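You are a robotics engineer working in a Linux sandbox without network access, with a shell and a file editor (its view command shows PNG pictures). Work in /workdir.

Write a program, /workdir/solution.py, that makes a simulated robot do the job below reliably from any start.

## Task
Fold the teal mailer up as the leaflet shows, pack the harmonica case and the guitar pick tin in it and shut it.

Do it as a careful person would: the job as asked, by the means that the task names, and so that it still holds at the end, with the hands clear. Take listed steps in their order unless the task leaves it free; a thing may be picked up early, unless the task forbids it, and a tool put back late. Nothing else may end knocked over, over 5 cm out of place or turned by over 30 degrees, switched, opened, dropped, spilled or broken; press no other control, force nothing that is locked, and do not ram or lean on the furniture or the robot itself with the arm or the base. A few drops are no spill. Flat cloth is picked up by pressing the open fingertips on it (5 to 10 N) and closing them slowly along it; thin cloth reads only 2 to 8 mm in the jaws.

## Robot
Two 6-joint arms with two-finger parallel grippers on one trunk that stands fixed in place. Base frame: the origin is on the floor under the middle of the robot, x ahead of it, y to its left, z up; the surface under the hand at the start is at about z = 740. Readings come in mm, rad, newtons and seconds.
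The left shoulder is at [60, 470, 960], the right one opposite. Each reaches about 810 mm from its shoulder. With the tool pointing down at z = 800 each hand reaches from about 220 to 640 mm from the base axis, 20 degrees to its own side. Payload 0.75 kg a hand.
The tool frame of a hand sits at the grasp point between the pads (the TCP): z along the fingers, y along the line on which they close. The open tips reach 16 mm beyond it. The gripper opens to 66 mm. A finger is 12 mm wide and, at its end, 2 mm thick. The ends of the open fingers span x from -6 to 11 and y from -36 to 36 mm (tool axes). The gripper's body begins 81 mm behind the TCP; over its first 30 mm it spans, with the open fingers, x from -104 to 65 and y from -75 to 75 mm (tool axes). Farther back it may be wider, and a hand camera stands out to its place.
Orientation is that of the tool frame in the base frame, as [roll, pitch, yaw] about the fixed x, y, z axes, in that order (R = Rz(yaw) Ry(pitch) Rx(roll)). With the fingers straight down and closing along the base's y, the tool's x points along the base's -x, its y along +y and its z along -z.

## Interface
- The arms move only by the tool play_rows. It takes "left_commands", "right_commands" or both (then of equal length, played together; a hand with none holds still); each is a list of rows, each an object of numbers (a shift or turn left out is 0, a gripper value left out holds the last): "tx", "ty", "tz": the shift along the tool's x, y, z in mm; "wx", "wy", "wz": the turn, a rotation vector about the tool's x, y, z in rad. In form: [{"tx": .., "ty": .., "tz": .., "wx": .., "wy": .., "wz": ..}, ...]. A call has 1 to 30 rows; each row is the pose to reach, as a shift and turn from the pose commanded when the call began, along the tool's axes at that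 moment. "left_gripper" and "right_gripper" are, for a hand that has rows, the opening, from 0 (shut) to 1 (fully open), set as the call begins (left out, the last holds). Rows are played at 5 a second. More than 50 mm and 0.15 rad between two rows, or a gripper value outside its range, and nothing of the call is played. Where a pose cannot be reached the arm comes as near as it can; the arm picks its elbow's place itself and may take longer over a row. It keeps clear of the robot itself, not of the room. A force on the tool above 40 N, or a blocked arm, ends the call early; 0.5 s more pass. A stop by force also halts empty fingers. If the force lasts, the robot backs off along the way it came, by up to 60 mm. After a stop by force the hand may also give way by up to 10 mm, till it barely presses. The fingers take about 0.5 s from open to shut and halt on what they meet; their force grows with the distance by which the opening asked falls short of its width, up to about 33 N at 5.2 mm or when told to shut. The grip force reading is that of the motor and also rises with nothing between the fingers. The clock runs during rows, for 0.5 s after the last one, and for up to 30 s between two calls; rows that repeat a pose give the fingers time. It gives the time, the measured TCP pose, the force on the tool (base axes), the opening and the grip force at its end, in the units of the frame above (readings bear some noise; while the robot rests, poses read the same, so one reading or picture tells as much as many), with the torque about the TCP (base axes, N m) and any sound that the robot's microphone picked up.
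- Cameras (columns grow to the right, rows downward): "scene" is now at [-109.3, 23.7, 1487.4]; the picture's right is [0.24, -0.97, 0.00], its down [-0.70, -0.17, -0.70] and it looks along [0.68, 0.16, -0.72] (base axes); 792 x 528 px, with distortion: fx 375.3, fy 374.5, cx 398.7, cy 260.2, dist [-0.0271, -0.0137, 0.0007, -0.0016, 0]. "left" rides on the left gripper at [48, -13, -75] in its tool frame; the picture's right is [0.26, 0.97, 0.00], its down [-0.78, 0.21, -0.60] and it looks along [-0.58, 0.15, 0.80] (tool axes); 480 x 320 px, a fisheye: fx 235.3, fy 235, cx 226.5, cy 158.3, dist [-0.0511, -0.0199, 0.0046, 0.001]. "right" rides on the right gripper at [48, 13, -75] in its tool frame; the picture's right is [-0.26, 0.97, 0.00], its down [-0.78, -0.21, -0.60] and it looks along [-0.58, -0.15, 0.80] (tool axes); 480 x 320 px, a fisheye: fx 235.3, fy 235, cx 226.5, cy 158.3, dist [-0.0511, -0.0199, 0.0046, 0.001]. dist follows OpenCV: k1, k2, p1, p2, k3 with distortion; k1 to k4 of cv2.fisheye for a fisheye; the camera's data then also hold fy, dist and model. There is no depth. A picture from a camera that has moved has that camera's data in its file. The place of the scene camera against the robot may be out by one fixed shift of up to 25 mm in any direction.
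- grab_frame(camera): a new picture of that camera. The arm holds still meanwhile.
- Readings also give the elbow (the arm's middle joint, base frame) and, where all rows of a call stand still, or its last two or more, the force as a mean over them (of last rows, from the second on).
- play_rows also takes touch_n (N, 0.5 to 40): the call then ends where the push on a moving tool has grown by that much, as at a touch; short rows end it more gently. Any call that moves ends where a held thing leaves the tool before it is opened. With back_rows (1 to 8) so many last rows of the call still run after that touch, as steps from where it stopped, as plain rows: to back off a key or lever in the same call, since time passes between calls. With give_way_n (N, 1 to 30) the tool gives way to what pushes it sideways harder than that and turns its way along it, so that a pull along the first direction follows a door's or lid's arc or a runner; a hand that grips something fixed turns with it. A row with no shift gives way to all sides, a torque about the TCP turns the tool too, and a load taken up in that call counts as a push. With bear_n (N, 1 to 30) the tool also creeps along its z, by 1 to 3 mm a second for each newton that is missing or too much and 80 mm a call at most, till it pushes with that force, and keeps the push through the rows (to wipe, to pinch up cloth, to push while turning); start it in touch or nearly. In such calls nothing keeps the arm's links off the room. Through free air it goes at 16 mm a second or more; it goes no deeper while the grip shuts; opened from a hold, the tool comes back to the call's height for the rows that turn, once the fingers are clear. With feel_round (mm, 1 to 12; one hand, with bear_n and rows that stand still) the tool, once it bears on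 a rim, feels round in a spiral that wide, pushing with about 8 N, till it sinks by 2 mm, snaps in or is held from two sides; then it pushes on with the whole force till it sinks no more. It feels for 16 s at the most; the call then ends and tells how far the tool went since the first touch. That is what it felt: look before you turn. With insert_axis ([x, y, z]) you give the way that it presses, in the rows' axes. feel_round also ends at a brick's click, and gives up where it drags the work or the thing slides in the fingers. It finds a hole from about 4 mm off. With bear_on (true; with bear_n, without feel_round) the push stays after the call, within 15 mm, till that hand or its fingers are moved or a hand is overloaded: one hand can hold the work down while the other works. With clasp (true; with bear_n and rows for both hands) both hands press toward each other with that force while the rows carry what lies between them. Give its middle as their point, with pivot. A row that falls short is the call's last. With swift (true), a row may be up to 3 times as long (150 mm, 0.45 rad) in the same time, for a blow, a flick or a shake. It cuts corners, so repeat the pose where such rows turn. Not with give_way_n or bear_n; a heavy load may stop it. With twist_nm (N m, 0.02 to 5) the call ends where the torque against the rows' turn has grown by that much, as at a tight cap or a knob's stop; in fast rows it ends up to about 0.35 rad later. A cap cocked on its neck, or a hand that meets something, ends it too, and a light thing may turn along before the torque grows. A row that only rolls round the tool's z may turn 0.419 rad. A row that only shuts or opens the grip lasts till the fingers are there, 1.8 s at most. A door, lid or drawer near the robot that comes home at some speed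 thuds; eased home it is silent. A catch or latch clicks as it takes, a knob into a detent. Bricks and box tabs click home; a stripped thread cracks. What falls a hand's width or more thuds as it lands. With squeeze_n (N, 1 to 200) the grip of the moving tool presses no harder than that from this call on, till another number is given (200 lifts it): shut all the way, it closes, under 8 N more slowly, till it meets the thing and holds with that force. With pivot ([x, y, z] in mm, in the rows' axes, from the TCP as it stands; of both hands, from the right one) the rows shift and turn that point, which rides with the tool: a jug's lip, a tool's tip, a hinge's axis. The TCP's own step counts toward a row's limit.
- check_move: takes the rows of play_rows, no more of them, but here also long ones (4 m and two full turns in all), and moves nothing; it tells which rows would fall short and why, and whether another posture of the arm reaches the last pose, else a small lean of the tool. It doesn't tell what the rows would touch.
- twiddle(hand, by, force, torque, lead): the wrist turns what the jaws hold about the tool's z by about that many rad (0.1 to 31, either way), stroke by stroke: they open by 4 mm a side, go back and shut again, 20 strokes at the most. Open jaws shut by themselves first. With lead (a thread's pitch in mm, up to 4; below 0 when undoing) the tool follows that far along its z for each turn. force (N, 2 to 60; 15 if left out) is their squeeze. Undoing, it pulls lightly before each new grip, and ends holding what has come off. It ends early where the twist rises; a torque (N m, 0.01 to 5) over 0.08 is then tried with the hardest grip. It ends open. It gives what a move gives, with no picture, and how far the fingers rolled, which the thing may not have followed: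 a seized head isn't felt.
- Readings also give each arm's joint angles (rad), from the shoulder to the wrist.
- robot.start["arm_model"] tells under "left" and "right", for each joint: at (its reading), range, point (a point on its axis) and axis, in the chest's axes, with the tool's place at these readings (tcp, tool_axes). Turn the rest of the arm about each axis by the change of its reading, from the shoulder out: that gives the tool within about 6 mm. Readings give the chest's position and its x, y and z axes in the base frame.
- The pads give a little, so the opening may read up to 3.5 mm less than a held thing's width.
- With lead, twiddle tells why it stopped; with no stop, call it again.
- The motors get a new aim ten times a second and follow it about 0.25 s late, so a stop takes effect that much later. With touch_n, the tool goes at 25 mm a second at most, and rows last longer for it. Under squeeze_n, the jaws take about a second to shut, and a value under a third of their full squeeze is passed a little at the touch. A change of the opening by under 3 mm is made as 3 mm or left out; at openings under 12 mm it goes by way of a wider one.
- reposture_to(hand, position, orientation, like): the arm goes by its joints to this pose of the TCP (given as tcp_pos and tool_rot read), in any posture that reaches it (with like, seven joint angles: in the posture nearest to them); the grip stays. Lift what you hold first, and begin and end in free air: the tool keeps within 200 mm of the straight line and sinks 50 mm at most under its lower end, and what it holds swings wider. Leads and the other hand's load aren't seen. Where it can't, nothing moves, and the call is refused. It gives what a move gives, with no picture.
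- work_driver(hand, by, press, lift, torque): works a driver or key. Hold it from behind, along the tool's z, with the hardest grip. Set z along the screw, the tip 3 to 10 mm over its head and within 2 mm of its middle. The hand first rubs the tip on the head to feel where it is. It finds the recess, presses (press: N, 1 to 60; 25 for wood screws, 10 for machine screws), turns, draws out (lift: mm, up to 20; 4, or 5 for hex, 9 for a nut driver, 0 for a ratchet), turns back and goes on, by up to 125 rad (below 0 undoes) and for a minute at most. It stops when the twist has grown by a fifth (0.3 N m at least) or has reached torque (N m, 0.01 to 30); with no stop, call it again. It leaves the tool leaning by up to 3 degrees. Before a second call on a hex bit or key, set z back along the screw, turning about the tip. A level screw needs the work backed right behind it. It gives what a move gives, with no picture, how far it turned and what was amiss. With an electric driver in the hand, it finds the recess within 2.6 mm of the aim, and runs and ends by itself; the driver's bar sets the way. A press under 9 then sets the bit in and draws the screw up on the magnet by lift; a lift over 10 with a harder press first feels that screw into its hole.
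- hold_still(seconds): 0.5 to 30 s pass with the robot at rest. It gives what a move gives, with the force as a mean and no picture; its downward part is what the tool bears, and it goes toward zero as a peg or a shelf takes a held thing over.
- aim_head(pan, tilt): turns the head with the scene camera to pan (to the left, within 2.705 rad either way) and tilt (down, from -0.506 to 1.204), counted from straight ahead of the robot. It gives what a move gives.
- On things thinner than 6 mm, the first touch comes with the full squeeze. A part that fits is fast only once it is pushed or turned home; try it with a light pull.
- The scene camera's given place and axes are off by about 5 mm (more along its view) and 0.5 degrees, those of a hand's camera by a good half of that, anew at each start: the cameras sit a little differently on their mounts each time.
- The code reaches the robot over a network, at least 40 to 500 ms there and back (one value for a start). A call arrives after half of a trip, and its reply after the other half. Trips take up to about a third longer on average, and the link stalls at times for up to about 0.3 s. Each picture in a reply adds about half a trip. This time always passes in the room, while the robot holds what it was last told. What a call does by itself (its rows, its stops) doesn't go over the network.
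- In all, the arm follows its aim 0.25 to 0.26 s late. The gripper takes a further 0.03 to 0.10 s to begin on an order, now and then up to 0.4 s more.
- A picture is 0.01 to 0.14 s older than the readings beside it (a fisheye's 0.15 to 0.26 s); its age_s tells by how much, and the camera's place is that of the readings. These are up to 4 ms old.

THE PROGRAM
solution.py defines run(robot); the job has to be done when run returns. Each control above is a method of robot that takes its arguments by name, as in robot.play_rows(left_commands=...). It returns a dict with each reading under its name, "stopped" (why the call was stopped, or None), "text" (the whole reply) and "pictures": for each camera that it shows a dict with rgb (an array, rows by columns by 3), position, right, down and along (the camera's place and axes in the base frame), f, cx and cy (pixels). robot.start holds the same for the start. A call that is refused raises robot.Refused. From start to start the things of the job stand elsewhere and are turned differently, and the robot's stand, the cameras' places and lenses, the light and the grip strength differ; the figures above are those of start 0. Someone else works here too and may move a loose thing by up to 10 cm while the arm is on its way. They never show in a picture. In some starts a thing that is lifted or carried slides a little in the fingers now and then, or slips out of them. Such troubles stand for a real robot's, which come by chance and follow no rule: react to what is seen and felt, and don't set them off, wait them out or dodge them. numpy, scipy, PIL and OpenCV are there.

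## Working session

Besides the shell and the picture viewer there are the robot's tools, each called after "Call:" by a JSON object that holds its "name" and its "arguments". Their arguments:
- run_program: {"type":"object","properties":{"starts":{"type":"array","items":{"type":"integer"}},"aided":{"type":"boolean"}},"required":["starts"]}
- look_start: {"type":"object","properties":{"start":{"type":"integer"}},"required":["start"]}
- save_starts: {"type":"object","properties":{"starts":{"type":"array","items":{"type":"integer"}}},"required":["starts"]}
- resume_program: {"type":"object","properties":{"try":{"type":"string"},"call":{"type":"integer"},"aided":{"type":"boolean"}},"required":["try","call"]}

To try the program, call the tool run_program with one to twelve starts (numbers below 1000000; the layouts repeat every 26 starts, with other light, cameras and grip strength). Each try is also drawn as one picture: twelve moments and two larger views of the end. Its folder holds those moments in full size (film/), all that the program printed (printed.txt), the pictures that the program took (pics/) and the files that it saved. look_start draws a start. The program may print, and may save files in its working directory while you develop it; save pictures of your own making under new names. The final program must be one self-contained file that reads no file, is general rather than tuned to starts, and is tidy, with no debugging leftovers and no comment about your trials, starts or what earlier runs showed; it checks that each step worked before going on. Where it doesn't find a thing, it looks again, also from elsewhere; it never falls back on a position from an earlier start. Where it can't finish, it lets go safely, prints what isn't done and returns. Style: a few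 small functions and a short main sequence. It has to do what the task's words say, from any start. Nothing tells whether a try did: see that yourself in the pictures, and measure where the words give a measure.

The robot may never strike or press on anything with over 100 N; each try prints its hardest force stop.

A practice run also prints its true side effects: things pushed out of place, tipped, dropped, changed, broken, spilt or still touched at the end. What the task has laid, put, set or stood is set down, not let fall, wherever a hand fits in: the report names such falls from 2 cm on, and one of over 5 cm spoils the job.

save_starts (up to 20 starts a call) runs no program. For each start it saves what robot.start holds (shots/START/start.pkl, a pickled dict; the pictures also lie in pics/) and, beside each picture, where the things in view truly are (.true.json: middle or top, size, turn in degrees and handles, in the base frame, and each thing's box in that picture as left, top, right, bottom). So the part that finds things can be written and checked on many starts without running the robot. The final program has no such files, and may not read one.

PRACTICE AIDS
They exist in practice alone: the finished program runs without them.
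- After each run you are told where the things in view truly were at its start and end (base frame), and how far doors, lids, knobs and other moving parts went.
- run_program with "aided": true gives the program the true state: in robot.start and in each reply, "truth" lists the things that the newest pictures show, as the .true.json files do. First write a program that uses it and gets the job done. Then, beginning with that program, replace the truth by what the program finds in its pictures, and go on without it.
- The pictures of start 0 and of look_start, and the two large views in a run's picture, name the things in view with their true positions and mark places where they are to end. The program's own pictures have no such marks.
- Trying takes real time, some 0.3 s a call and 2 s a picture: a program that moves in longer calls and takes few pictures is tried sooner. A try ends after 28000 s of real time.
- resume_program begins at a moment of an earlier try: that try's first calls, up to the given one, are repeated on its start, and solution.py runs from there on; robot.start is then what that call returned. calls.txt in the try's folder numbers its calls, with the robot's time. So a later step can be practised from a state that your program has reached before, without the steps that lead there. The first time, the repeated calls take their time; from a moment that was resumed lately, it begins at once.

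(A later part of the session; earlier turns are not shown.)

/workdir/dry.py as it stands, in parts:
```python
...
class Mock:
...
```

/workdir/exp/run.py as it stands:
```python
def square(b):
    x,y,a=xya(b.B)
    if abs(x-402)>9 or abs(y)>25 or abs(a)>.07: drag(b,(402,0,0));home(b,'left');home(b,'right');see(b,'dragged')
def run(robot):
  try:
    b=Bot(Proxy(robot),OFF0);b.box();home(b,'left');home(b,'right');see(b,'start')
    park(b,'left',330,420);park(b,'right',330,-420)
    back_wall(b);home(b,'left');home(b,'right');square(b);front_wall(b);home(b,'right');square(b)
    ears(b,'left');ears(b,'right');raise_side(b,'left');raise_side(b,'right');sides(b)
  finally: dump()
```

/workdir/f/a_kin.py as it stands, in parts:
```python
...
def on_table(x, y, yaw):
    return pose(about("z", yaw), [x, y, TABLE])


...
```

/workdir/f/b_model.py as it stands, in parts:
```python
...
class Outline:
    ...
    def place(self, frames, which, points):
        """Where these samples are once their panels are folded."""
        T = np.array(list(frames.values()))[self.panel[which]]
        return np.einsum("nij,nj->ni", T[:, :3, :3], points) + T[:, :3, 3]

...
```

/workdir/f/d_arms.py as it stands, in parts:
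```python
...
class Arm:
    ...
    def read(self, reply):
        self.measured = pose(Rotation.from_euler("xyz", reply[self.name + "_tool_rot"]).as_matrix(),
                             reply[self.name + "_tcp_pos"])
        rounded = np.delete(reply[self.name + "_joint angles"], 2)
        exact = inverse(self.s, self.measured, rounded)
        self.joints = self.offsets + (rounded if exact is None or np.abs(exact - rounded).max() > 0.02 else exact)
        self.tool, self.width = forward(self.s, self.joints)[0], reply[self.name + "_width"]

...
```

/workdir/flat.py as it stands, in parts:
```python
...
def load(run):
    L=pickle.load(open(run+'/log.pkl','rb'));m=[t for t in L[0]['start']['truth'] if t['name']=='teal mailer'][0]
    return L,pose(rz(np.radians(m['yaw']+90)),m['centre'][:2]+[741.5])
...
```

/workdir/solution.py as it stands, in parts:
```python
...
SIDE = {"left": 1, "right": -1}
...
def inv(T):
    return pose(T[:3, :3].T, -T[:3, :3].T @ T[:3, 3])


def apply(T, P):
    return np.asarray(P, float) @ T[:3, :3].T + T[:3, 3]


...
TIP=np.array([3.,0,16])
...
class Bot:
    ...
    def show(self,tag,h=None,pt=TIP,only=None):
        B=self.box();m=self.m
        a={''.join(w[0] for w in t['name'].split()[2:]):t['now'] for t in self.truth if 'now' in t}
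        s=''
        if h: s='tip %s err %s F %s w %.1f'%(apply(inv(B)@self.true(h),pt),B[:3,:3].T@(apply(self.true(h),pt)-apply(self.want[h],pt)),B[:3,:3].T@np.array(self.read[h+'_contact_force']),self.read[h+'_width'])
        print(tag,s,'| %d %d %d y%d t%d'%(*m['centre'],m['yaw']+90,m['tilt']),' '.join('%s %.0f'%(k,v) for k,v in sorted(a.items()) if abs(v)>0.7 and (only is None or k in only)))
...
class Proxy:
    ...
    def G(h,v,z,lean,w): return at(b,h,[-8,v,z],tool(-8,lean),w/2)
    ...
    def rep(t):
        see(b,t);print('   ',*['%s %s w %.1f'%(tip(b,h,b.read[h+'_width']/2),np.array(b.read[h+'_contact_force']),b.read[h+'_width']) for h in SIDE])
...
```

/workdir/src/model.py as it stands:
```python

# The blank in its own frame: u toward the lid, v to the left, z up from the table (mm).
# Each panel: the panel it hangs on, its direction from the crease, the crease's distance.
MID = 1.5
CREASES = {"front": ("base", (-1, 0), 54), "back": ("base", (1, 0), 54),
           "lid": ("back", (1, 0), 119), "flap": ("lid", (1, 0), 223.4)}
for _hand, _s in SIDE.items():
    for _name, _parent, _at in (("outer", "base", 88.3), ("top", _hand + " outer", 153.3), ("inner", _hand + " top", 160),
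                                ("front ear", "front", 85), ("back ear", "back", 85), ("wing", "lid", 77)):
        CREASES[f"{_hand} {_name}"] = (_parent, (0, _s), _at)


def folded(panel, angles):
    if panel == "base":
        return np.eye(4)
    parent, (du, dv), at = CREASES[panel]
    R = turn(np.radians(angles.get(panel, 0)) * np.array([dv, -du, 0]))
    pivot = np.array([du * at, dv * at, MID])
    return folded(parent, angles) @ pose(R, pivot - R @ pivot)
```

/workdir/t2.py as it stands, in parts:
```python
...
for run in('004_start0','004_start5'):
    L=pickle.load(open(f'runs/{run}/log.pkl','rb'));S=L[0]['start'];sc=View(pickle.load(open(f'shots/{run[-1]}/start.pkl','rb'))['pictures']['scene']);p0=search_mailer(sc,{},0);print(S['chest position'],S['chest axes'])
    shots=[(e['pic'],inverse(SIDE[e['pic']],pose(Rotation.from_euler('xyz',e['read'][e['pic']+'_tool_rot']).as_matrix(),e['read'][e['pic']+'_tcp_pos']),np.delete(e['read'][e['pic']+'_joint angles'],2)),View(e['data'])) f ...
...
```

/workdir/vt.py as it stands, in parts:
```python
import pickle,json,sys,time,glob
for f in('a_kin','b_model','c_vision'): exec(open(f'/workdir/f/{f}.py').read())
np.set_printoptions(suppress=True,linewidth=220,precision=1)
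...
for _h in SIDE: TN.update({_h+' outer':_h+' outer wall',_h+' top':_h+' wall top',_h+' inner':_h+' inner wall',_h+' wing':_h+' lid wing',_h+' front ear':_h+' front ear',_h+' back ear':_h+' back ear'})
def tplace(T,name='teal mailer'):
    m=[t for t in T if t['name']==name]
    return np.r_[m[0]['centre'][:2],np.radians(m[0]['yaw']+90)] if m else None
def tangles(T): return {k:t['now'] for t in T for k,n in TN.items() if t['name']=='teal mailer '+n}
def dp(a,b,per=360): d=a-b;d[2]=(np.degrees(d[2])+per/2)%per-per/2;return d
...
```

```bash
cd /workdir && cat > dry2.py <<'E'
"dry run of the f/ build: python3 dry2.py starts... ; env ONLY=step prefix, ALL=1 also fingers"
import sys,os,numpy as np,dry
from dry import *
DEPTH=[704,612,668,668,660,660,732,660,676,660,640,700,676,660,688,712,688,700,636,712,700,712,648,660,628,664]
for n in map(int,sys.argv[1:]):
    g={'__name__':'x'};exec(compile(open('/workdir/solution.py').read(),'sol','exec'),g);m=Mock(n);Mock.rep={};Mock.last={};G=g['DEV']
    g['JOINT_STIFFNESS']*=1e6;g['TRACE']=('-',);g['MISHAPS']=0
    class P:
        @property
        def ang(s): return dict(G['job'].angles,**G.get('ang',{}))
    m.proxy=P();m.B=lambda:G['job'].frame
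    T={t['name']:np.r_[t['centre'][:2],np.radians(t['yaw']+90)] for t in m.r['truth'] if 'yaw' in t and 'centre' in t}
    class V: place=np.eye(4)
    g['Job'].view=lambda s,c:V();g['search_mailer']=lambda *a:T['teal mailer'];g['support']=lambda *a:np.array([200,0])
    g['fit_robot']=lambda s,sh,p:(p,dict.fromkeys(SIDE,np.zeros(6)),dict.fromkeys(['scene',*SIDE],np.zeros(6)))
    g['Job'].look=lambda *a:0;g['free_depth']=lambda v:DEPTH[n];g['find_item']=lambda v,k,*a:T[k];m.check_move=lambda **k:dict(text='')
    if 'packed' in g: g['packed']=lambda job,k:np.linalg.norm(T[k][:2]-job.place[:2])<70
    old=m.play_rows;held={};where={}
    def play(**a):
        r=old(**a);r['time_s']=m.n
        for h,(k,v) in zip(SIDE,g['ITEMS'].items()):
            if h+'_gripper' in a:
                if a[h+'_gripper']==0:
                    if a.get('squeeze_n',200)<25: held[h]=m.T[h][:2,3]-T[k][:2]
                    r[h+'_width']=m.r[h+'_width']=v[1][1] if h in held else 3
                elif h in held: T[k]=np.r_[m.T[h][:2,3]-held.pop(h),T[k][2]]
        return r
    m.play_rows=play;g['pickle']=type('p',(),{'dump':lambda *a:0});g['open']=lambda *a:0;m.grab_frame=lambda camera:dict(pictures=m.start['pictures'])
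    g['run'](m);W={e['t']:e for e in g['LOG'] if e['kind']=='move'}
    print('== start',n,m.n,'calls',m.rows,'rows',*[e['text'][-300:] for e in g['LOG'] if e['kind']=='note'])
    for k,v in m.rep.items():
        o={}
        for d,c in v:
            if c in W and W[c]['step'].startswith(tuple(os.environ.get('ONLY','').split(','))): o[W[c]['where']]=min(d,o.get(W[c]['where'],d))
        if o and (os.environ.get('PANELS') or '/' not in k) and 'sing' not in k: print('  ',k+':',' '.join('%s(%g)'%(a,round(b,2 if abs(b)<1 else 0)) for a,b in o.items()))
E
cat > rep <<'E'
#!/usr/bin/env python3
"./rep RUN [step prefix for detail] ; RUN like 040 or 040_start3"
import sys;sys.path.insert(0,'/workdir')
from vt import *
short=lambda k:''.join(w[0] for w in k.split()) if ' ' in k else k[:2].upper()
def main(pat,det):
  for r in sorted(glob.glob('/workdir/runs/%s'%(pat if '_' in pat else pat+'*'))):
    L=pickle.load(open(r+'/log.pkl','rb'));print('==',r[14:],'t=%.0f'%L[-1]['t']);TA={};step=None;tp=None;shown={};worst=np.zeros(3)
    def changed():
        s=' '.join('%s %.0f'%(short(k),v) for k,v in TA.items() if abs(v-shown.get(k,0))>2.5);shown.update({k:v for k,v in TA.items() if abs(v-shown.get(k,0))>2.5});return s
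    for i,e in enumerate(L):
        if e['kind']=='note': print('  !! %.0f'%e['t'],e['text'][-330:]);continue
        d=det and e['step'].startswith(det)
        if e['kind']=='pic':
            if e['truth']:
                TA.update(tangles(e['truth']));p=tplace(e['truth']);tp=tp if p is None else p
                if d and L[i-1]['kind']=='move' and p is not None:
                    t=[t for t in e['truth'] if t['name']=='teal mailer'][0]['tilt'];print('          ',dp(tp,e['place']).round(),'tilt %d'%t if t else '',changed())
        elif e['kind']=='look':
            now={}
            for x in L[i-3:i]:
                if x['kind']=='pic' and x['truth']: now.update(tangles(x['truth']))
            if tp is None: TA.update(e['angles']);err=np.zeros(3)
            else: err=dp(e['place'],tp)
            bad=' '.join('%s %.0f(%.0f)'%(short(k),e['angles'][k],v) for k,v in now.items() if abs(e['angles'][k]-v)>(12 if k.endswith(('top','inner')) else 6));c=changed()
            if (d or not det) and (c or bad or d or np.abs(err-worst).max()>2.5): print('%4.0f %-22s'%(e['t'],e['step'].replace('the ','')),'%.0f %.0f %.0f'%(*e['place'][:2],np.degrees(e['place'][2])),'e%.0f,%.0f,%.0f'%tuple(err),'|',c,'| SEEN '+bad if bad else '','' if e['ok'] else 'LOST');worst=err
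        elif d:
            B=on_table(*e['place']);prev=[x for x in L[:i] if x['kind']=='move'][-1:] or [e];s=''
            for h,a in e['arms'].items():
                b=prev[0]['arms'][h]
                if np.abs(a['aim']-b['aim']).max()>1e-6 or abs(a['width']-b['width'])>1 or np.abs(a['push']-b['push']).max()>.1:
                    m=[1,SIDE[h],1];f=lambda v:','.join('%.0f'%x for x in v)
                    s+=' %s %s lag %s F %s w%.1f'%(h[0],f(apply(inv(B)@a['tool'],TIP)*m),f((apply(a['aim'],TIP)-apply(a['tool'],TIP))@B[:3,:3]*m),f(np.array(e['reply'][h+'_contact_force'])@B[:3,:3]*m),a['width'])
            x=[l for l in e['reply']['text'].split('\n') if l and not l.startswith(('left_','right_','chest','head','time_s','stop','left j','right j'))]
            print('  %4.0f %-14s'%(e['t'],e['where']),s,*x)
main(sys.argv[1],tuple(sys.argv[2:]))
E
chmod +x rep; ./build; python3 dry2.py 0 1 15 17 22 23
```

```text
The mailer is packed and shut.
== start 0 237 calls 3240 rows
   l table: raise_wall:13(4) bend:13(2) fold_ear:14(4) fold_ear:15(2) fold_ear:16(2) fold_ear:18(-2) fold_ear:20(4) fold_ear:21(5) fold_ear:22(5)
   l limit1: fold_back:22(0.07) fold_back:23(0.07)
   l jump: get_under:7(-0.33) fold_sides:12(-0.34)
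   hands: bend:13(26) bend:16(26) fold_sides:15(31) fold_sides:16(31) fold_sides:18(31) fold_sides:19(35)
   r table: fold_ear:14(4) fold_ear:15(2) fold_ear:16(2) fold_ear:18(-2) fold_ear:20(4) fold_ear:21(5) fold_ear:22(5)
   r jump: fold_sides:12(-0.34)
The mailer is packed and shut.
== start 1 236 calls 3267 rows
   hands: flick:10(33) flick:11(35) flick:14(32) flick:17(24) bend:13(25) bend:16(26) fold_sides:15(31) fold_sides:16(31) fold_sides:18(31) fold_sides:19(35)
   l table: raise_wall:13(4) bend:13(2) fold_ear:14(4) fold_ear:15(2) fold_ear:16(2) fold_ear:18(-2) fold_ear:20(4) fold_ear:21(5) fold_ear:22(5)
   l limit1: fold_back:22(0.04) fold_back:23(0.04)
   l jump: get_under:7(-0.31) fold_sides:12(-0.33)
   r table: fold_ear:14(4) fold_ear:15(2) fold_ear:16(2) fold_ear:18(-2) fold_ear:20(4) fold_ear:21(5) fold_ear:22(5)
   r jump: fold_sides:12(-0.33)
The mailer is packed and shut.
== start 15 237 calls 3300 rows
   l table: raise_wall:13(4) bend:13(2) fold_ear:14(4) fold_ear:15(2) fold_ear:16(2) fold_ear:18(-2) fold_ear:20(4) fold_ear:21(5) fold_ear:22(5)
   l limit1: fold_back:22(0.04) fold_back:23(0.04)
   l jump: get_under:7(-0.31) fold_sides:12(-0.33)
   hands: bend:13(26) bend:16(26) fold_sides:15(31) fold_sides:16(31) fold_sides:18(31) fold_sides:19(35)
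   r table: fold_ear:14(4) fold_ear:15(2) fold_ear:16(2) fold_ear:18(-2) fold_ear:20(4) fold_ear:21(5) fold_ear:22(5)
   r jump: fold_sides:12(-0.33)
The mailer is packed and shut.
== start 17 237 calls 3251 rows
   l table: raise_wall:13(4) bend:13(2) fold_ear:14(4) fold_ear:15(2) fold_ear:16(2) fold_ear:18(-2) fold_ear:20(4) fold_ear:21(5) fold_ear:22(5)
   l limit1: fold_back:22(0.08) fold_back:23(0.08)
   l jump: get_under:7(-0.33) fold_sides:12(-0.35)
   hands: bend:13(26) bend:16(26) fold_sides:15(31) fold_sides:16(31) fold_sides:18(31) fold_sides:19(35)
   r table: fold_ear:14(4) fold_ear:15(2) fold_ear:16(2) fold_ear:18(-2) fold_ear:20(4) fold_ear:21(5) fold_ear:22(5)
   r jump: fold_sides:12(-0.35)
The mailer is packed and shut.
== start 22 246 calls 3344 rows
   hands: flick:10(33) flick:11(35) flick:14(32) flick:17(24) bend:13(26) bend:16(26) fold_sides:15(31) fold_sides:16(31) fold_sides:18(31) fold_sides:19(35)
   l table: raise_wall:13(4) bend:13(2) fold_ear:14(4) fold_ear:15(2) fold_ear:16(2) fold_ear:18(-2) fold_ear:20(4) fold_ear:21(5) fold_ear:22(5)
   l limit1: fold_back:22(0.04) fold_back:23(0.04)
   l jump: get_under:7(-0.31) fold_sides:12(-0.33)
   r table: fold_ear:14(4) fold_ear:15(2) fold_ear:16(2) fold_ear:18(-2) fold_ear:20(4) fold_ear:21(5) fold_ear:22(5)
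   r jump: fold_sides:12(-0.33)
The mailer is packed and shut.
== start 23 246 calls 3360 rows
   hands: flick:10(33) flick:11(35) flick:14(32) flick:17(24) bend:13(26) bend:16(26) fold_sides:15(31) fold_sides:16(31) fold_sides:18(31) fold_sides:19(35)
   l table: raise_wall:13(4) bend:13(2) fold_ear:14(4) fold_ear:15(2) fold_ear:16(2) fold_ear:18(-2) fold_ear:20(4) fold_ear:21(5) fold_ear:22(5)
   l limit1: fold_back:22(0.04) fold_back:23(0.04)
   l jump: get_under:7(-0.31) fold_sides:12(-0.33)
   r table: fold_ear:14(4) fold_ear:15(2) fold_ear:16(2) fold_ear:18(-2) fold_ear:20(4) fold_ear:21(5) fold_ear:22(5)
   r jump: fold_sides:12(-0.33)
```

```bash
cd /workdir
PANELS=1 python3 dry2.py 1 | grep /; ./dr exp/run.py | grep -E "table|limit"
```

```text
   l cam/front: bend:13(-1) bend:16(3)
   l cam/l front ear: bend:13(-1) bend:16(3)
   l rail/l wing: fold_ear:22(5) fold_ear:23(-1) fold_ear:25(-1)
   r rail/r wing: fold_ear:22(5) fold_ear:23(-1) fold_ear:25(-1)
   l cam/l inner: fold_sides:11(0) fold_sides:12(-1) fold_sides:18(-1)
   r cam/r inner: fold_sides:11(0) fold_sides:12(-1) fold_sides:18(-1)
   l rail/l inner: fold_sides:12(-1) fold_sides:13(0) fold_sides:14(0) fold_sides:15(-1) fold_sides:16(-1) fold_sides:18(-1)
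   r rail/r inner: fold_sides:12(-1) fold_sides:13(0) fold_sides:14(0) fold_sides:15(-1) fold_sides:16(-1) fold_sides:18(-1)
REP l table: 45-46(3.04) 99-100(1.73) 138-141(1.67)
REP r table: 174-176(3.26)
```

```bash
cd /workdir && ./build "LAST='fold the back';MISHAPS=0"
```

```text
(no output)
```

Call:
{"name": "run_program", "arguments": {"starts": [1,15,23], "aided": true}}

```text
start 1: the program ran to its end; ended at 176 s after 118 calls; force stops 0; side effects: parcel is still touched; picture: runs/040_start1/film.png
truly, at the start (base frame, mm): teal mailer middle [258.0, 12.0, 741.0], turned -107.0 degrees; harmonica case middle [332.0, 406.0, 751.0], turned 26.0 degrees; teal mailer inside top [262.0, 10.0, 743.0], turned -107.0 degrees; guitar pick tin middle [302.0, -288.0, 749.0], turned -73.0 degrees; teal mailer left wall top middle [303.0, 162.0, 741.0], turned to 0.0 degrees (shut 90.0, open 0.0); teal mailer left inner wall middle [313.0, 196.0, 741.0], turned to 0.0 degrees (shut 90.0, open 0.0); teal mailer left outer wall middle [293.0, 127.0, 741.0], turned to -0.0 degrees (shut 90.0, open 0.0); teal mailer right back ear middle [308.0, -117.0, 741.0], turned to 0.0 degrees (shut 90.0, open 0.0); teal mailer right outer wall middle [223.0, -104.0, 741.0], turned to -0.0 degrees (shut 90.0, open 0.0); teal mailer back wall middle [341.0, -13.0, 741.0], turned to -0.0 degrees (shut 90.0, open 0.0); teal mailer right wall top middle [213.0, -139.0, 741.0], turned to 0.0 degrees (shut 90.0, open 0.0); teal mailer left back ear middle [371.0, 91.0, 741.0], turned to 0.0 degrees (shut 90.0, open 0.0); teal mailer left front ear middle [208.0, 140.0, 741.0], turned to -0.0 degrees (shut 90.0, open 0.0); teal mailer right lid wing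 middle [393.0, -134.0, 741.0], turned to 0.0 degrees (shut 90.0, open 0.0); teal mailer right inner wall middle [203.0, -172.0, 741.0], turned to 0.0 degrees (shut 90.0, open 0.0); teal mailer right front ear middle [145.0, -68.0, 741.0], turned to -0.0 degrees (shut 90.0, open 0.0)
truly, at the end (base frame, mm): teal mailer middle [419.0, 1.0, 741.0], turned -92.0 degrees; harmonica case middle [332.0, 406.0, 751.0], turned 26.0 degrees; teal mailer inside top [423.0, 0.0, 743.0], turned -92.0 degrees; guitar pick tin middle [337.0, -426.0, 751.0], turned -72.0 degrees; teal mailer front wall middle [332.0, 3.0, 742.0], turned to 0.6 degrees (shut 90.0, open 0.0); teal mailer right front ear middle [330.0, -106.0, 742.0], turned to 0.0 degrees (shut 90.0, open 0.0); teal mailer right outer wall middle [415.0, -120.0, 742.0], turned to 0.0 degrees (shut 90.0, open 0.0); teal mailer back wall middle [498.0, -2.0, 761.0], turned to 37.4 degrees (shut 90.0, open 0.0); teal mailer right wall top middle [414.0, -156.0, 742.0], turned to 0.2 degrees (shut 90.0, open 0.0); teal mailer right back ear middle [494.0, -110.0, 760.0], turned to 0.0 degrees (shut 90.0, open 0.0); teal mailer left front ear middle [337.0, 112.0, 742.0], turned to 0.0 degrees (shut 90.0, open 0.0); teal mailer left outer wall middle [422.0, 122.0, 742.0], turned to 0.0 degrees (shut 90.0, open 0.0); teal mailer right inner wall middle [413.0, -191.0, 742.0], turned to 0.0 degrees (shut 90.0, open 0.0); teal mailer left back ear middle [497.0, 107.0, 765.0], turned to 13.0 degrees (shut 90.0, open 0.0); teal mailer left inner wall middle [424.0, 193.0, 742.0], turned to 0.0 degrees (shut 90.0, open 0.0); teal mailer left wall top middle [423.0, 157.0, 742.0], turned to 0.1 degrees (shut 90.0, open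 0.0)
truly, parts that move: teal mailer left wall top turns from 90 (shut) to 0 (open) degrees: 0 at the start, 0 to 0.1 on the way, 0.1 at the end; teal mailer left inner wall turns from 90 (shut) to 0 (open) degrees: 0 at the start, 0 to 0 on the way, 0 at the end; teal mailer left outer wall turns from 90 (shut) to 0 (open) degrees: -0 at the start, -0 to 0.1 on the way, 0 at the end; teal mailer right back ear turns from 90 (shut) to 0 (open) degrees: 0 at the start, 0 to 0 on the way, 0 at the end; teal mailer right outer wall turns from 90 (shut) to 0 (open) degrees: -0 at the start, -0 to 0.2 on the way, 0 at the end; teal mailer back wall turns from 90 (shut) to 0 (open) degrees: -0 at the start, -0 to 86 on the way, 37.4 at the end; teal mailer right wall top turns from 90 (shut) to 0 (open) degrees: 0 at the start, 0 to 0.2 on the way, 0.2 at the end; teal mailer left back ear turns from 90 (shut) to 0 (open) degrees: 0 at the start, 0 to 32.7 on the way, 13 at the end

start 15: the program ran to its end; ended at 172 s after 126 calls; force stops 0; side effects: parcel is still touched; picture: runs/040_start15/film.png
truly, at the start (base frame, mm): teal mailer middle [433.0, 105.0, 741.0], turned -53.0 degrees; harmonica case middle [389.0, 384.0, 751.0], turned -47.0 degrees; teal mailer inside top [436.0, 107.0, 743.0], turned -53.0 degrees; guitar pick tin middle [487.0, -266.0, 749.0], turned -118.0 degrees; teal mailer left back ear middle [435.0, 243.0, 741.0], turned to 0.0 degrees (shut 90.0, open 0.0); teal mailer left outer wall middle [360.0, 201.0, 741.0], turned to -0.0 degrees (shut 90.0, open 0.0); teal mailer left wall top middle [338.0, 229.0, 741.0], turned to 0.0 degrees (shut 90.0, open 0.0); teal mailer left lid wing middle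 [509.0, 289.0, 741.0], turned to 0.0 degrees (shut 90.0, open 0.0); teal mailer left inner wall middle [317.0, 258.0, 741.0], turned to 0.0 degrees (shut 90.0, open 0.0); teal mailer back wall middle [502.0, 157.0, 741.0], turned to -0.0 degrees (shut 90.0, open 0.0); teal mailer lid middle [570.0, 208.0, 741.0], turned to -0.0 degrees (shut 90.0, open 0.0); teal mailer left front ear middle [300.0, 140.0, 741.0], turned to -0.0 degrees (shut 90.0, open 0.0); teal mailer front wall middle [365.0, 52.0, 741.0], turned to 0.0 degrees (shut 90.0, open 0.0); teal mailer tuck flap middle [634.0, 257.0, 741.0], turned to -0.0 degrees (shut 90.0, open 0.0); teal mailer right back ear middle [567.0, 69.0, 741.0], turned to 0.0 degrees (shut 90.0, open 0.0); teal mailer right front ear middle [431.0, -34.0, 741.0], turned to -0.0 degrees (shut 90.0, open 0.0)
truly, at the end (base frame, mm): teal mailer middle [422.0, 2.0, 741.0], turned -91.0 degrees; harmonica case middle [332.0, 429.0, 751.0], turned -47.0 degrees; teal mailer inside top [426.0, 2.0, 743.0], turned -91.0 degrees; guitar pick tin middle [341.0, -425.0, 751.0], turned -118.0 degrees; teal mailer front wall middle [336.0, 4.0, 742.0], turned to 0.5 degrees (shut 90.0, open 0.0); teal mailer left lid wing middle [561.0, 100.0, 824.0], turned to 0.0 degrees (shut 90.0, open 0.0); teal mailer right front ear middle [334.0, -105.0, 742.0], turned to 0.0 degrees (shut 90.0, open 0.0); teal mailer right outer wall middle [419.0, -119.0, 742.0], turned to 0.0 degrees (shut 90.0, open 0.0); teal mailer back wall middle [499.0, 0.0, 765.0], turned to 45.1 degrees (shut 90.0, open 0.0); teal mailer left back ear middle [497.0, 109.0, 767.0], turned to 12.6 degrees (shut 90.0, open 0.0); teal mailer right back ear middle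 [495.0, -108.0, 764.0], turned to 0.0 degrees (shut 90.0, open 0.0); teal mailer right wall top middle [418.0, -155.0, 742.0], turned to -0.0 degrees (shut 90.0, open 0.0); teal mailer left front ear middle [339.0, 113.0, 742.0], turned to 0.0 degrees (shut 90.0, open 0.0); teal mailer left outer wall middle [425.0, 123.0, 742.0], turned to 0.0 degrees (shut 90.0, open 0.0); teal mailer left inner wall middle [427.0, 194.0, 742.0], turned to -0.0 degrees (shut 90.0, open 0.0); teal mailer left wall top middle [426.0, 159.0, 742.0], turned to 0.2 degrees (shut 90.0, open 0.0)
truly, parts that move: teal mailer left back ear turns from 90 (shut) to 0 (open) degrees: 0 at the start, 0 to 32 on the way, 12.6 at the end; teal mailer left outer wall turns from 90 (shut) to 0 (open) degrees: -0 at the start, -0 to -0 on the way, 0 at the end; teal mailer left wall top turns from 90 (shut) to 0 (open) degrees: 0 at the start, 0 to 0.2 on the way, 0.2 at the end; teal mailer left lid wing turns from 90 (shut) to 0 (open) degrees: 0 at the start, 0 to 0 on the way, 0 at the end; teal mailer left inner wall turns from 90 (shut) to 0 (open) degrees: 0 at the start, 0 to 0 on the way, -0 at the end; teal mailer back wall turns from 90 (shut) to 0 (open) degrees: -0 at the start, -0 to 93.5 on the way, 45.1 at the end; teal mailer lid turns from 90 (shut) to 0 (open) degrees: -0 at the start, -0.4 to 0.2 on the way, -0.4 at the end; teal mailer left front ear turns from 90 (shut) to 0 (open) degrees: -0 at the start, -0 to -0 on the way, 0 at the end

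start 23: the program ran to its end; ended at 182 s after 136 calls; force stops 0; side effects: parcel is still touched; picture: runs/040_start23/film.png
truly, at the start (base frame, mm): teal mailer middle [329.0, 123.0, 741.0], turned -112.0 degrees; harmonica case middle [229.0, 370.0, 751.0], turned 137.0 degrees; teal mailer inside top [333.0, 121.0, 743.0], turned -112.0 degrees; guitar pick tin middle [391.0, -229.0, 749.0], turned -105.0 degrees; teal mailer right back ear middle [367.0, -10.0, 741.0], turned to 0.0 degrees (shut 90.0, open 0.0); teal mailer right outer wall middle [284.0, 11.0, 741.0], turned to -0.0 degrees (shut 90.0, open 0.0); teal mailer right wall top middle [270.0, -23.0, 741.0], turned to 0.0 degrees (shut 90.0, open 0.0); teal mailer left inner wall middle [401.0, 301.0, 741.0], turned to 0.0 degrees (shut 90.0, open 0.0); teal mailer right inner wall middle [257.0, -55.0, 741.0], turned to 0.0 degrees (shut 90.0, open 0.0); teal mailer right lid wing middle [450.0, -35.0, 741.0], turned to 0.0 degrees (shut 90.0, open 0.0); teal mailer back wall middle [409.0, 90.0, 741.0], turned to -0.0 degrees (shut 90.0, open 0.0); teal mailer left wall top middle [388.0, 268.0, 741.0], turned to 0.0 degrees (shut 90.0, open 0.0); teal mailer left outer wall middle [374.0, 235.0, 741.0], turned to -0.0 degrees (shut 90.0, open 0.0); teal mailer right front ear middle [209.0, 54.0, 741.0], turned to -0.0 degrees (shut 90.0, open 0.0); teal mailer lid middle [488.0, 58.0, 741.0], turned to -0.0 degrees (shut 90.0, open 0.0); teal mailer left back ear middle [449.0, 192.0, 741.0], turned to 0.0 degrees (shut 90.0, open 0.0)
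truly, at the end (base frame, mm): teal mailer middle [375.0, -3.0, 741.0], turned -96.0 degrees; harmonica case middle [331.0, 425.0, 751.0], turned 137.0 degrees; teal mailer inside top [379.0, -3.0, 743.0], turned -96.0 degrees; guitar pick tin middle [336.0, -428.0, 751.0], turned -105.0 degrees; teal mailer front wall middle [290.0, 6.0, 742.0], turned to 0.8 degrees (shut 90.0, open 0.0); teal mailer right outer wall middle [363.0, -123.0, 742.0], turned to 0.1 degrees (shut 90.0, open 0.0); teal mailer right front ear middle [280.0, -102.0, 742.0], turned to 0.0 degrees (shut 90.0, open 0.0); teal mailer back wall middle [461.0, -11.0, 742.0], turned to 0.1 degrees (shut 90.0, open 0.0); teal mailer right wall top middle [359.0, -159.0, 742.0], turned to 0.1 degrees (shut 90.0, open 0.0); teal mailer right back ear middle [449.0, -119.0, 742.0], turned to 0.0 degrees (shut 90.0, open 0.0); teal mailer left front ear middle [302.0, 114.0, 742.0], turned to 0.0 degrees (shut 90.0, open 0.0); teal mailer left outer wall middle [388.0, 118.0, 742.0], turned to 0.0 degrees (shut 90.0, open 0.0); teal mailer right inner wall middle [356.0, -194.0, 742.0], turned to 0.0 degrees (shut 90.0, open 0.0); teal mailer left back ear middle [471.0, 93.0, 755.0], turned to 35.6 degrees (shut 90.0, open 0.0); teal mailer left inner wall middle [395.0, 189.0, 742.0], turned to -0.0 degrees (shut 90.0, open 0.0); teal mailer left wall top middle [391.0, 154.0, 742.0], turned to 0.1 degrees (shut 90.0, open 0.0)
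truly, parts that move: teal mailer right back ear turns from 90 (shut) to 0 (open) degrees: 0 at the start, 0 to 0 on the way, 0 at the end; teal mailer right outer wall turns from 90 (shut) to 0 (open) degrees: -0 at the start, -0 to 0.1 on the way, 0.1 at the end; teal mailer right wall top turns from 90 (shut) to 0 (open) degrees: 0 at the start, 0 to 0.1 on the way, 0.1 at the end; teal mailer left inner wall turns from 90 (shut) to 0 (open) degrees: 0 at the start, 0 to 0 on the way, -0 at the end; teal mailer right inner wall turns from 90 (shut) to 0 (open) degrees: 0 at the start, 0 to 0 on the way, 0 at the end; teal mailer right lid wing turns from 90 (shut) to 0 (open) degrees: 0 at the start, 0 to 0 on the way, 0 at the end; teal mailer back wall turns from 90 (shut) to 0 (open) degrees: -0 at the start, -0 to 0.3 on the way, 0.1 at the end; teal mailer left wall top turns from 90 (shut) to 0 (open) degrees: 0 at the start, 0 to 0.1 on the way, 0.1 at the end
```

```bash
cd /workdir && ./rep 040
```

```text
== 040_start1 t=175
  83 fold back wall         312 3 -4 e-4,1,0 |   
 122 fold back wall         317 2 -6 e-3,1,0 | lbe 13 BA 42  
 175 fold back wall         416 2 -2 e-3,1,0 | BA 37  
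  !! 175 MISHAP fold the back wall: Mishap("the left hand can't reach [575. 177. 819.]")
== 040_start15 t=172
 103 fold back wall         419 5 6 e-1,-3,-1 |   
 155 fold back wall         419 -2 -2 e-1,-2,-1 | lbe 13 BA 46  
  !! 172 MISHAP fold the back wall: Mishap("the left hand can't reach [569. 131. 831.]")
== 040_start23 t=181
 181 fold back wall         376 -1 -6 e1,2,0 | lbe 36 | SEEN lbe 11(36) 
  !! 181 MISHAP fold the back wall: Mishap('the back stands at 0 degrees')
```

```bash
cd /workdir; ./rep 040_start23 "fold the back" | cut -c1-150; ./rep 040_start15 "fold the back" | grep -E "slide:2[0-9]|fold back|flick|get_under|raise_wall|bend"| cut -c1-150
```

```text
== 040_start23 t=181
    83 slide:12        l -1,125,61 lag 1,0,2 F -4,1,1 w65.9
    85 slide:12        r 84,109,61 lag 1,-1,2 F -1,5,0 w65.9
    86 slide:13        l -2,125,11 lag 2,-0,1 F 1,-1,2 w0.0 r 85,109,11 lag -0,-1,1 F -0,-1,2 w0.0
    88 slide:14        l -1,125,3 lag 1,-0,-1 F -8,3,12 w0.0 r 85,109,4 lag -0,-1,-2 F -0,5,5 w0.0
    92 slide:21        l 42,17,4 lag -2,0,-1 F -5,6,10 w0.0 r 223,175,4 lag -15,-8,-0 F 0,-3,-1 w0.0
    93 slide:21        l -6,136,3 lag 0,-2,-0 F 3,-3,5 w0.0 r 75,101,4 lag 3,2,-0 F 6,-0,4 w0.0
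    94 slide:30        l -1,126,3 lag 0,-0,-0 F 2,-1,-1 w0.0 r 84,107,4 lag 2,1,0 F 2,0,-1 w0.0
    96 slide:31        l -10,137,61 lag 0,1,1 F 3,-3,-2 w0.0 r 70,120,60 lag 1,1,0 F 3,-2,-2 w0.0
    98 slide:32        l -46,221,141 lag 0,1,-1 F 4,-1,-2 w0.0
   100 slide:32        r -41,228,141 lag 0,-0,-1 F 3,-3,-2 w0.0
           [-9.  6. -3.]  
 100 fold back wall         365 10 -5 e1,1,-1 |   
   103 slide:12        l -0,125,61 lag 0,-0,2 F -3,1,2 w0.0
   105 slide:12        r -1,126,62 lag 1,-1,1 F -2,3,0 w0.0
   106 slide:13        l -1,125,11 lag 1,-0,1 F 1,-1,1 w0.0 r -1,126,12 lag 1,-1,0 F 0,-0,2 w0.0
   107 slide:14        l -2,124,3 lag 2,1,-1 F -7,7,12 w0.0 r -0,125,3 lag 0,0,-1 F -1,3,7 w0.0
   109 slide:21        l -0,113,4 lag -0,1,-0 F -2,6,8 w0.0 r 29,140,3 lag -9,-7,-0 F 1,-4,-0 w0.0
   110 slide:21        l -1,129,4 lag -1,-1,-0 F 2,-5,2 w0.0 r -12,118,3 lag 4,2,-0 F 0,5,9 w0.0
   111 slide:30        l -2,124,4 lag 0,-0,-0 F -1,1,-2 w0.0 r -1,124,3 lag 0,-0,-0 F -3,3,6 w0.0
   112 slide:31        l -8,135,62 lag -3,1,-0 F 4,-3,-3 w0.0 r -8,137,62 lag -1,0,-0 F 3,-3,-3 w0.0
   115 slide:32        l -48,221,142 lag 0,2,-2 F 3,-2,-1 w0.0
   117 slide:32        r -40,227,141 lag 0,1,-1 F 4,-1,-2 w0.0
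           [-3. -3. -1.]  
 117 fold back wall         371 0 -2 e0,1,-0 |   
   120 fold_back:15    r -23,21,98 lag 1,-1,2 F -1,3,1 w0.0
   121 fold_back:15   
   122 fold_back:15    r -22,21,12 lag -0,-1,-0 F 0,-2,1 w0.0
   123 fold_back:15    r -22,19,4 lag -0,1,-2 F -1,4,5 w0.0
   125 fold_back:15    r -21,18,4 lag -0,1,0 F 1,-1,25 w0.0
           [1. 2. 0.]  
 125 fold back wall         373 3 -2 e1,1,-0 |   
   127 flick:9         l 86,107,47 lag 2,-2,3 F -3,3,0 w0.0
   128 flick:10        l 87,105,13 lag 1,0,1 F 1,-0,1 w65.9
   130 flick:11        l 86,107,4 lag 2,-1,-0 F -4,3,7 w65.9
   131 flick:14        l 87,106,4 lag -1,-4,0 F -5,13,12 w65.9
   133 flick:17        l 70,80,30 lag 16,17,3 F 1,-0,-2 w65.9
   134 flick:18        l 91,108,43 lag -5,1,-1 F 5,-3,-2 w65.9
   136 get_under:7     l 88,119,32 lag -0,-1,1 F 1,-0,1 w65.9
   137 get_under:8     l 87,119,26 lag 1,-1,1 F -6,3,4 w65.9
   138 get_under:9     l 99,109,28 lag -11,-15,1 F -4,9,7 w65.9
   140 get_under:12    l 87,117,47 lag 1,0,-1 F 1,-0,-3 w65.9
   142 flick:9         l 86,106,47 lag 2,-1,3 F -4,3,0 w65.9
   142 flick:10        l 87,104,14 lag 1,1,0 F 1,-0,1 w65.9
   144 flick:11        l 85,104,4 lag 3,1,-0 F -3,2,5 w65.9
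   145 flick:14        l 85,104,4 lag -0,-3,0 F -2,10,9 w65.9
   147 flick:17        l 70,81,32 lag 15,15,2 F -0,-0,-4 w65.9
   148 flick:18        l 88,109,45 lag -3,-1,-3 F 6,-3,-2 w65.9
   150 get_under:7     l 87,117,32 lag 1,1,0 F 1,-1,2 w65.9
   151 get_under:8     l 86,117,26 lag 2,1,1 F -5,2,3 w65.9
   152 get_under:9     l 97,107,28 lag -9,-13,1 F -5,8,6 w65.9
   154 get_under:12    l 88,117,46 lag 0,-0,-0 F 1,-1,-2 w65.9
   156 flick:9         l 87,107,47 lag 1,-2,2 F -6,4,0 w65.9
   157 flick:10        l 87,104,14 lag 1,1,0 F 1,-1,1 w65.9
   158 flick:11        l 87,106,4 lag 1,-1,-0 F -5,3,6 w65.9
   159 flick:14        l 82,96,4 lag 5,5,-0 F -5,8,4 w65.9
   161 flick:17        l 82,88,32 lag 0,-1,2 F 3,4,-2 w65.9
   162 flick:18        l 82,99,44 lag -0,1,-1 F 5,-4,-2 w65.9
   164 get_under:7     l 87,117,32 lag 1,1,1 F -1,-1,1 w65.9
   165 get_under:8     l 87,117,26 lag 1,0,1 F -3,2,1 w65.9
   166 get_under:9     l 88,96,28 lag -0,-2,0 F -4,1,2 w65.9
   168 raise_wall:13   l 96,71,31 lag 2,1,0 F -4,2,0 w65.9
   172 bend:13         l 12,60,56 lag 19,12,3 F 4,-1,-4 w65.9
   175 bend:15        
   178 bend:16         l 84,71,55 lag -3,-2,1 F 4,-1,-3 w65.9
   179 raise_wall:15   l 90,141,76 lag -1,-0,0 F 4,-1,-3 w65.9
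   181 raise_wall:16   l -51,222,141 lag -0,-1,-1 F 4,-0,-2 w65.9
           [ 2. -6. -4.]  lbe 36
 181 fold back wall         376 -1 -6 e1,2,0 |  | SEEN lbe 11(36) 
  !! 181 MISHAP fold the back wall: Mishap('the back stands at 0 degrees')
    96 slide:21        l -4,31,5 lag 0,1,-1 F 0,6,7 w0.0 r -214,104,4 lag 4,3,1 F 5,-1,1 w0.0
 103 fold back wall         419 5 6 e-1,-3,-1 |   
   112 slide:21        l 7,120,5 lag -2,0,-0 F -5,5,7 w0.0 r -101,102,4 lag -2,-0,0 F 2,3,10 w0.0
 119 fold back wall         414 -2 0 e-2,-3,-1 |   
 126 fold back wall         416 0 0 e-1,-3,-1 |   
   129 flick:9         l 86,105,47 lag 2,0,2 F -5,3,2 w0.0
   130 flick:10        l 87,106,13 lag 1,-1,1 F 0,-1,2 w66.0
   131 flick:11        l 88,106,5 lag 0,-0,-1 F -6,3,6 w66.0
   133 flick:14        l 89,102,5 lag -1,-1,0 F -6,11,6 w66.0
   135 flick:17        l 87,95,31 lag 1,-1,2 F 1,6,-1 w66.0
   136 flick:18        l 89,106,44 lag -0,-1,-1 F 6,-5,-1 w66.0
   138 get_under:7     l 89,120,30 lag -1,-2,3 F -1,0,2 w66.0
   139 get_under:8     l 87,118,27 lag 1,-1,-0 F -1,1,3 w65.9
   140 get_under:9     l 95,104,28 lag -7,-11,0 F -6,7,7 w65.9
   142 raise_wall:13   l 98,74,31 lag -0,-1,0 F -4,5,1 w66.0
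   146 bend:13         l 27,70,57 lag 4,2,2 F 7,2,-4 w66.0
   149 bend:15        
   152 bend:16         l 79,71,55 lag 2,-2,1 F 5,-2,-3 w66.0
   153 raise_wall:15   l 90,143,76 lag -1,-2,-0 F 5,-1,-3 w66.0
   155 raise_wall:16   l -85,224,141 lag -0,1,-1 F 3,-0,-2 w66.0
 155 fold back wall         419 -2 -2 e-1,-2,-1 |   
 169 fold back wall         420 -1 -2 e-2,-3,-1 |   
```

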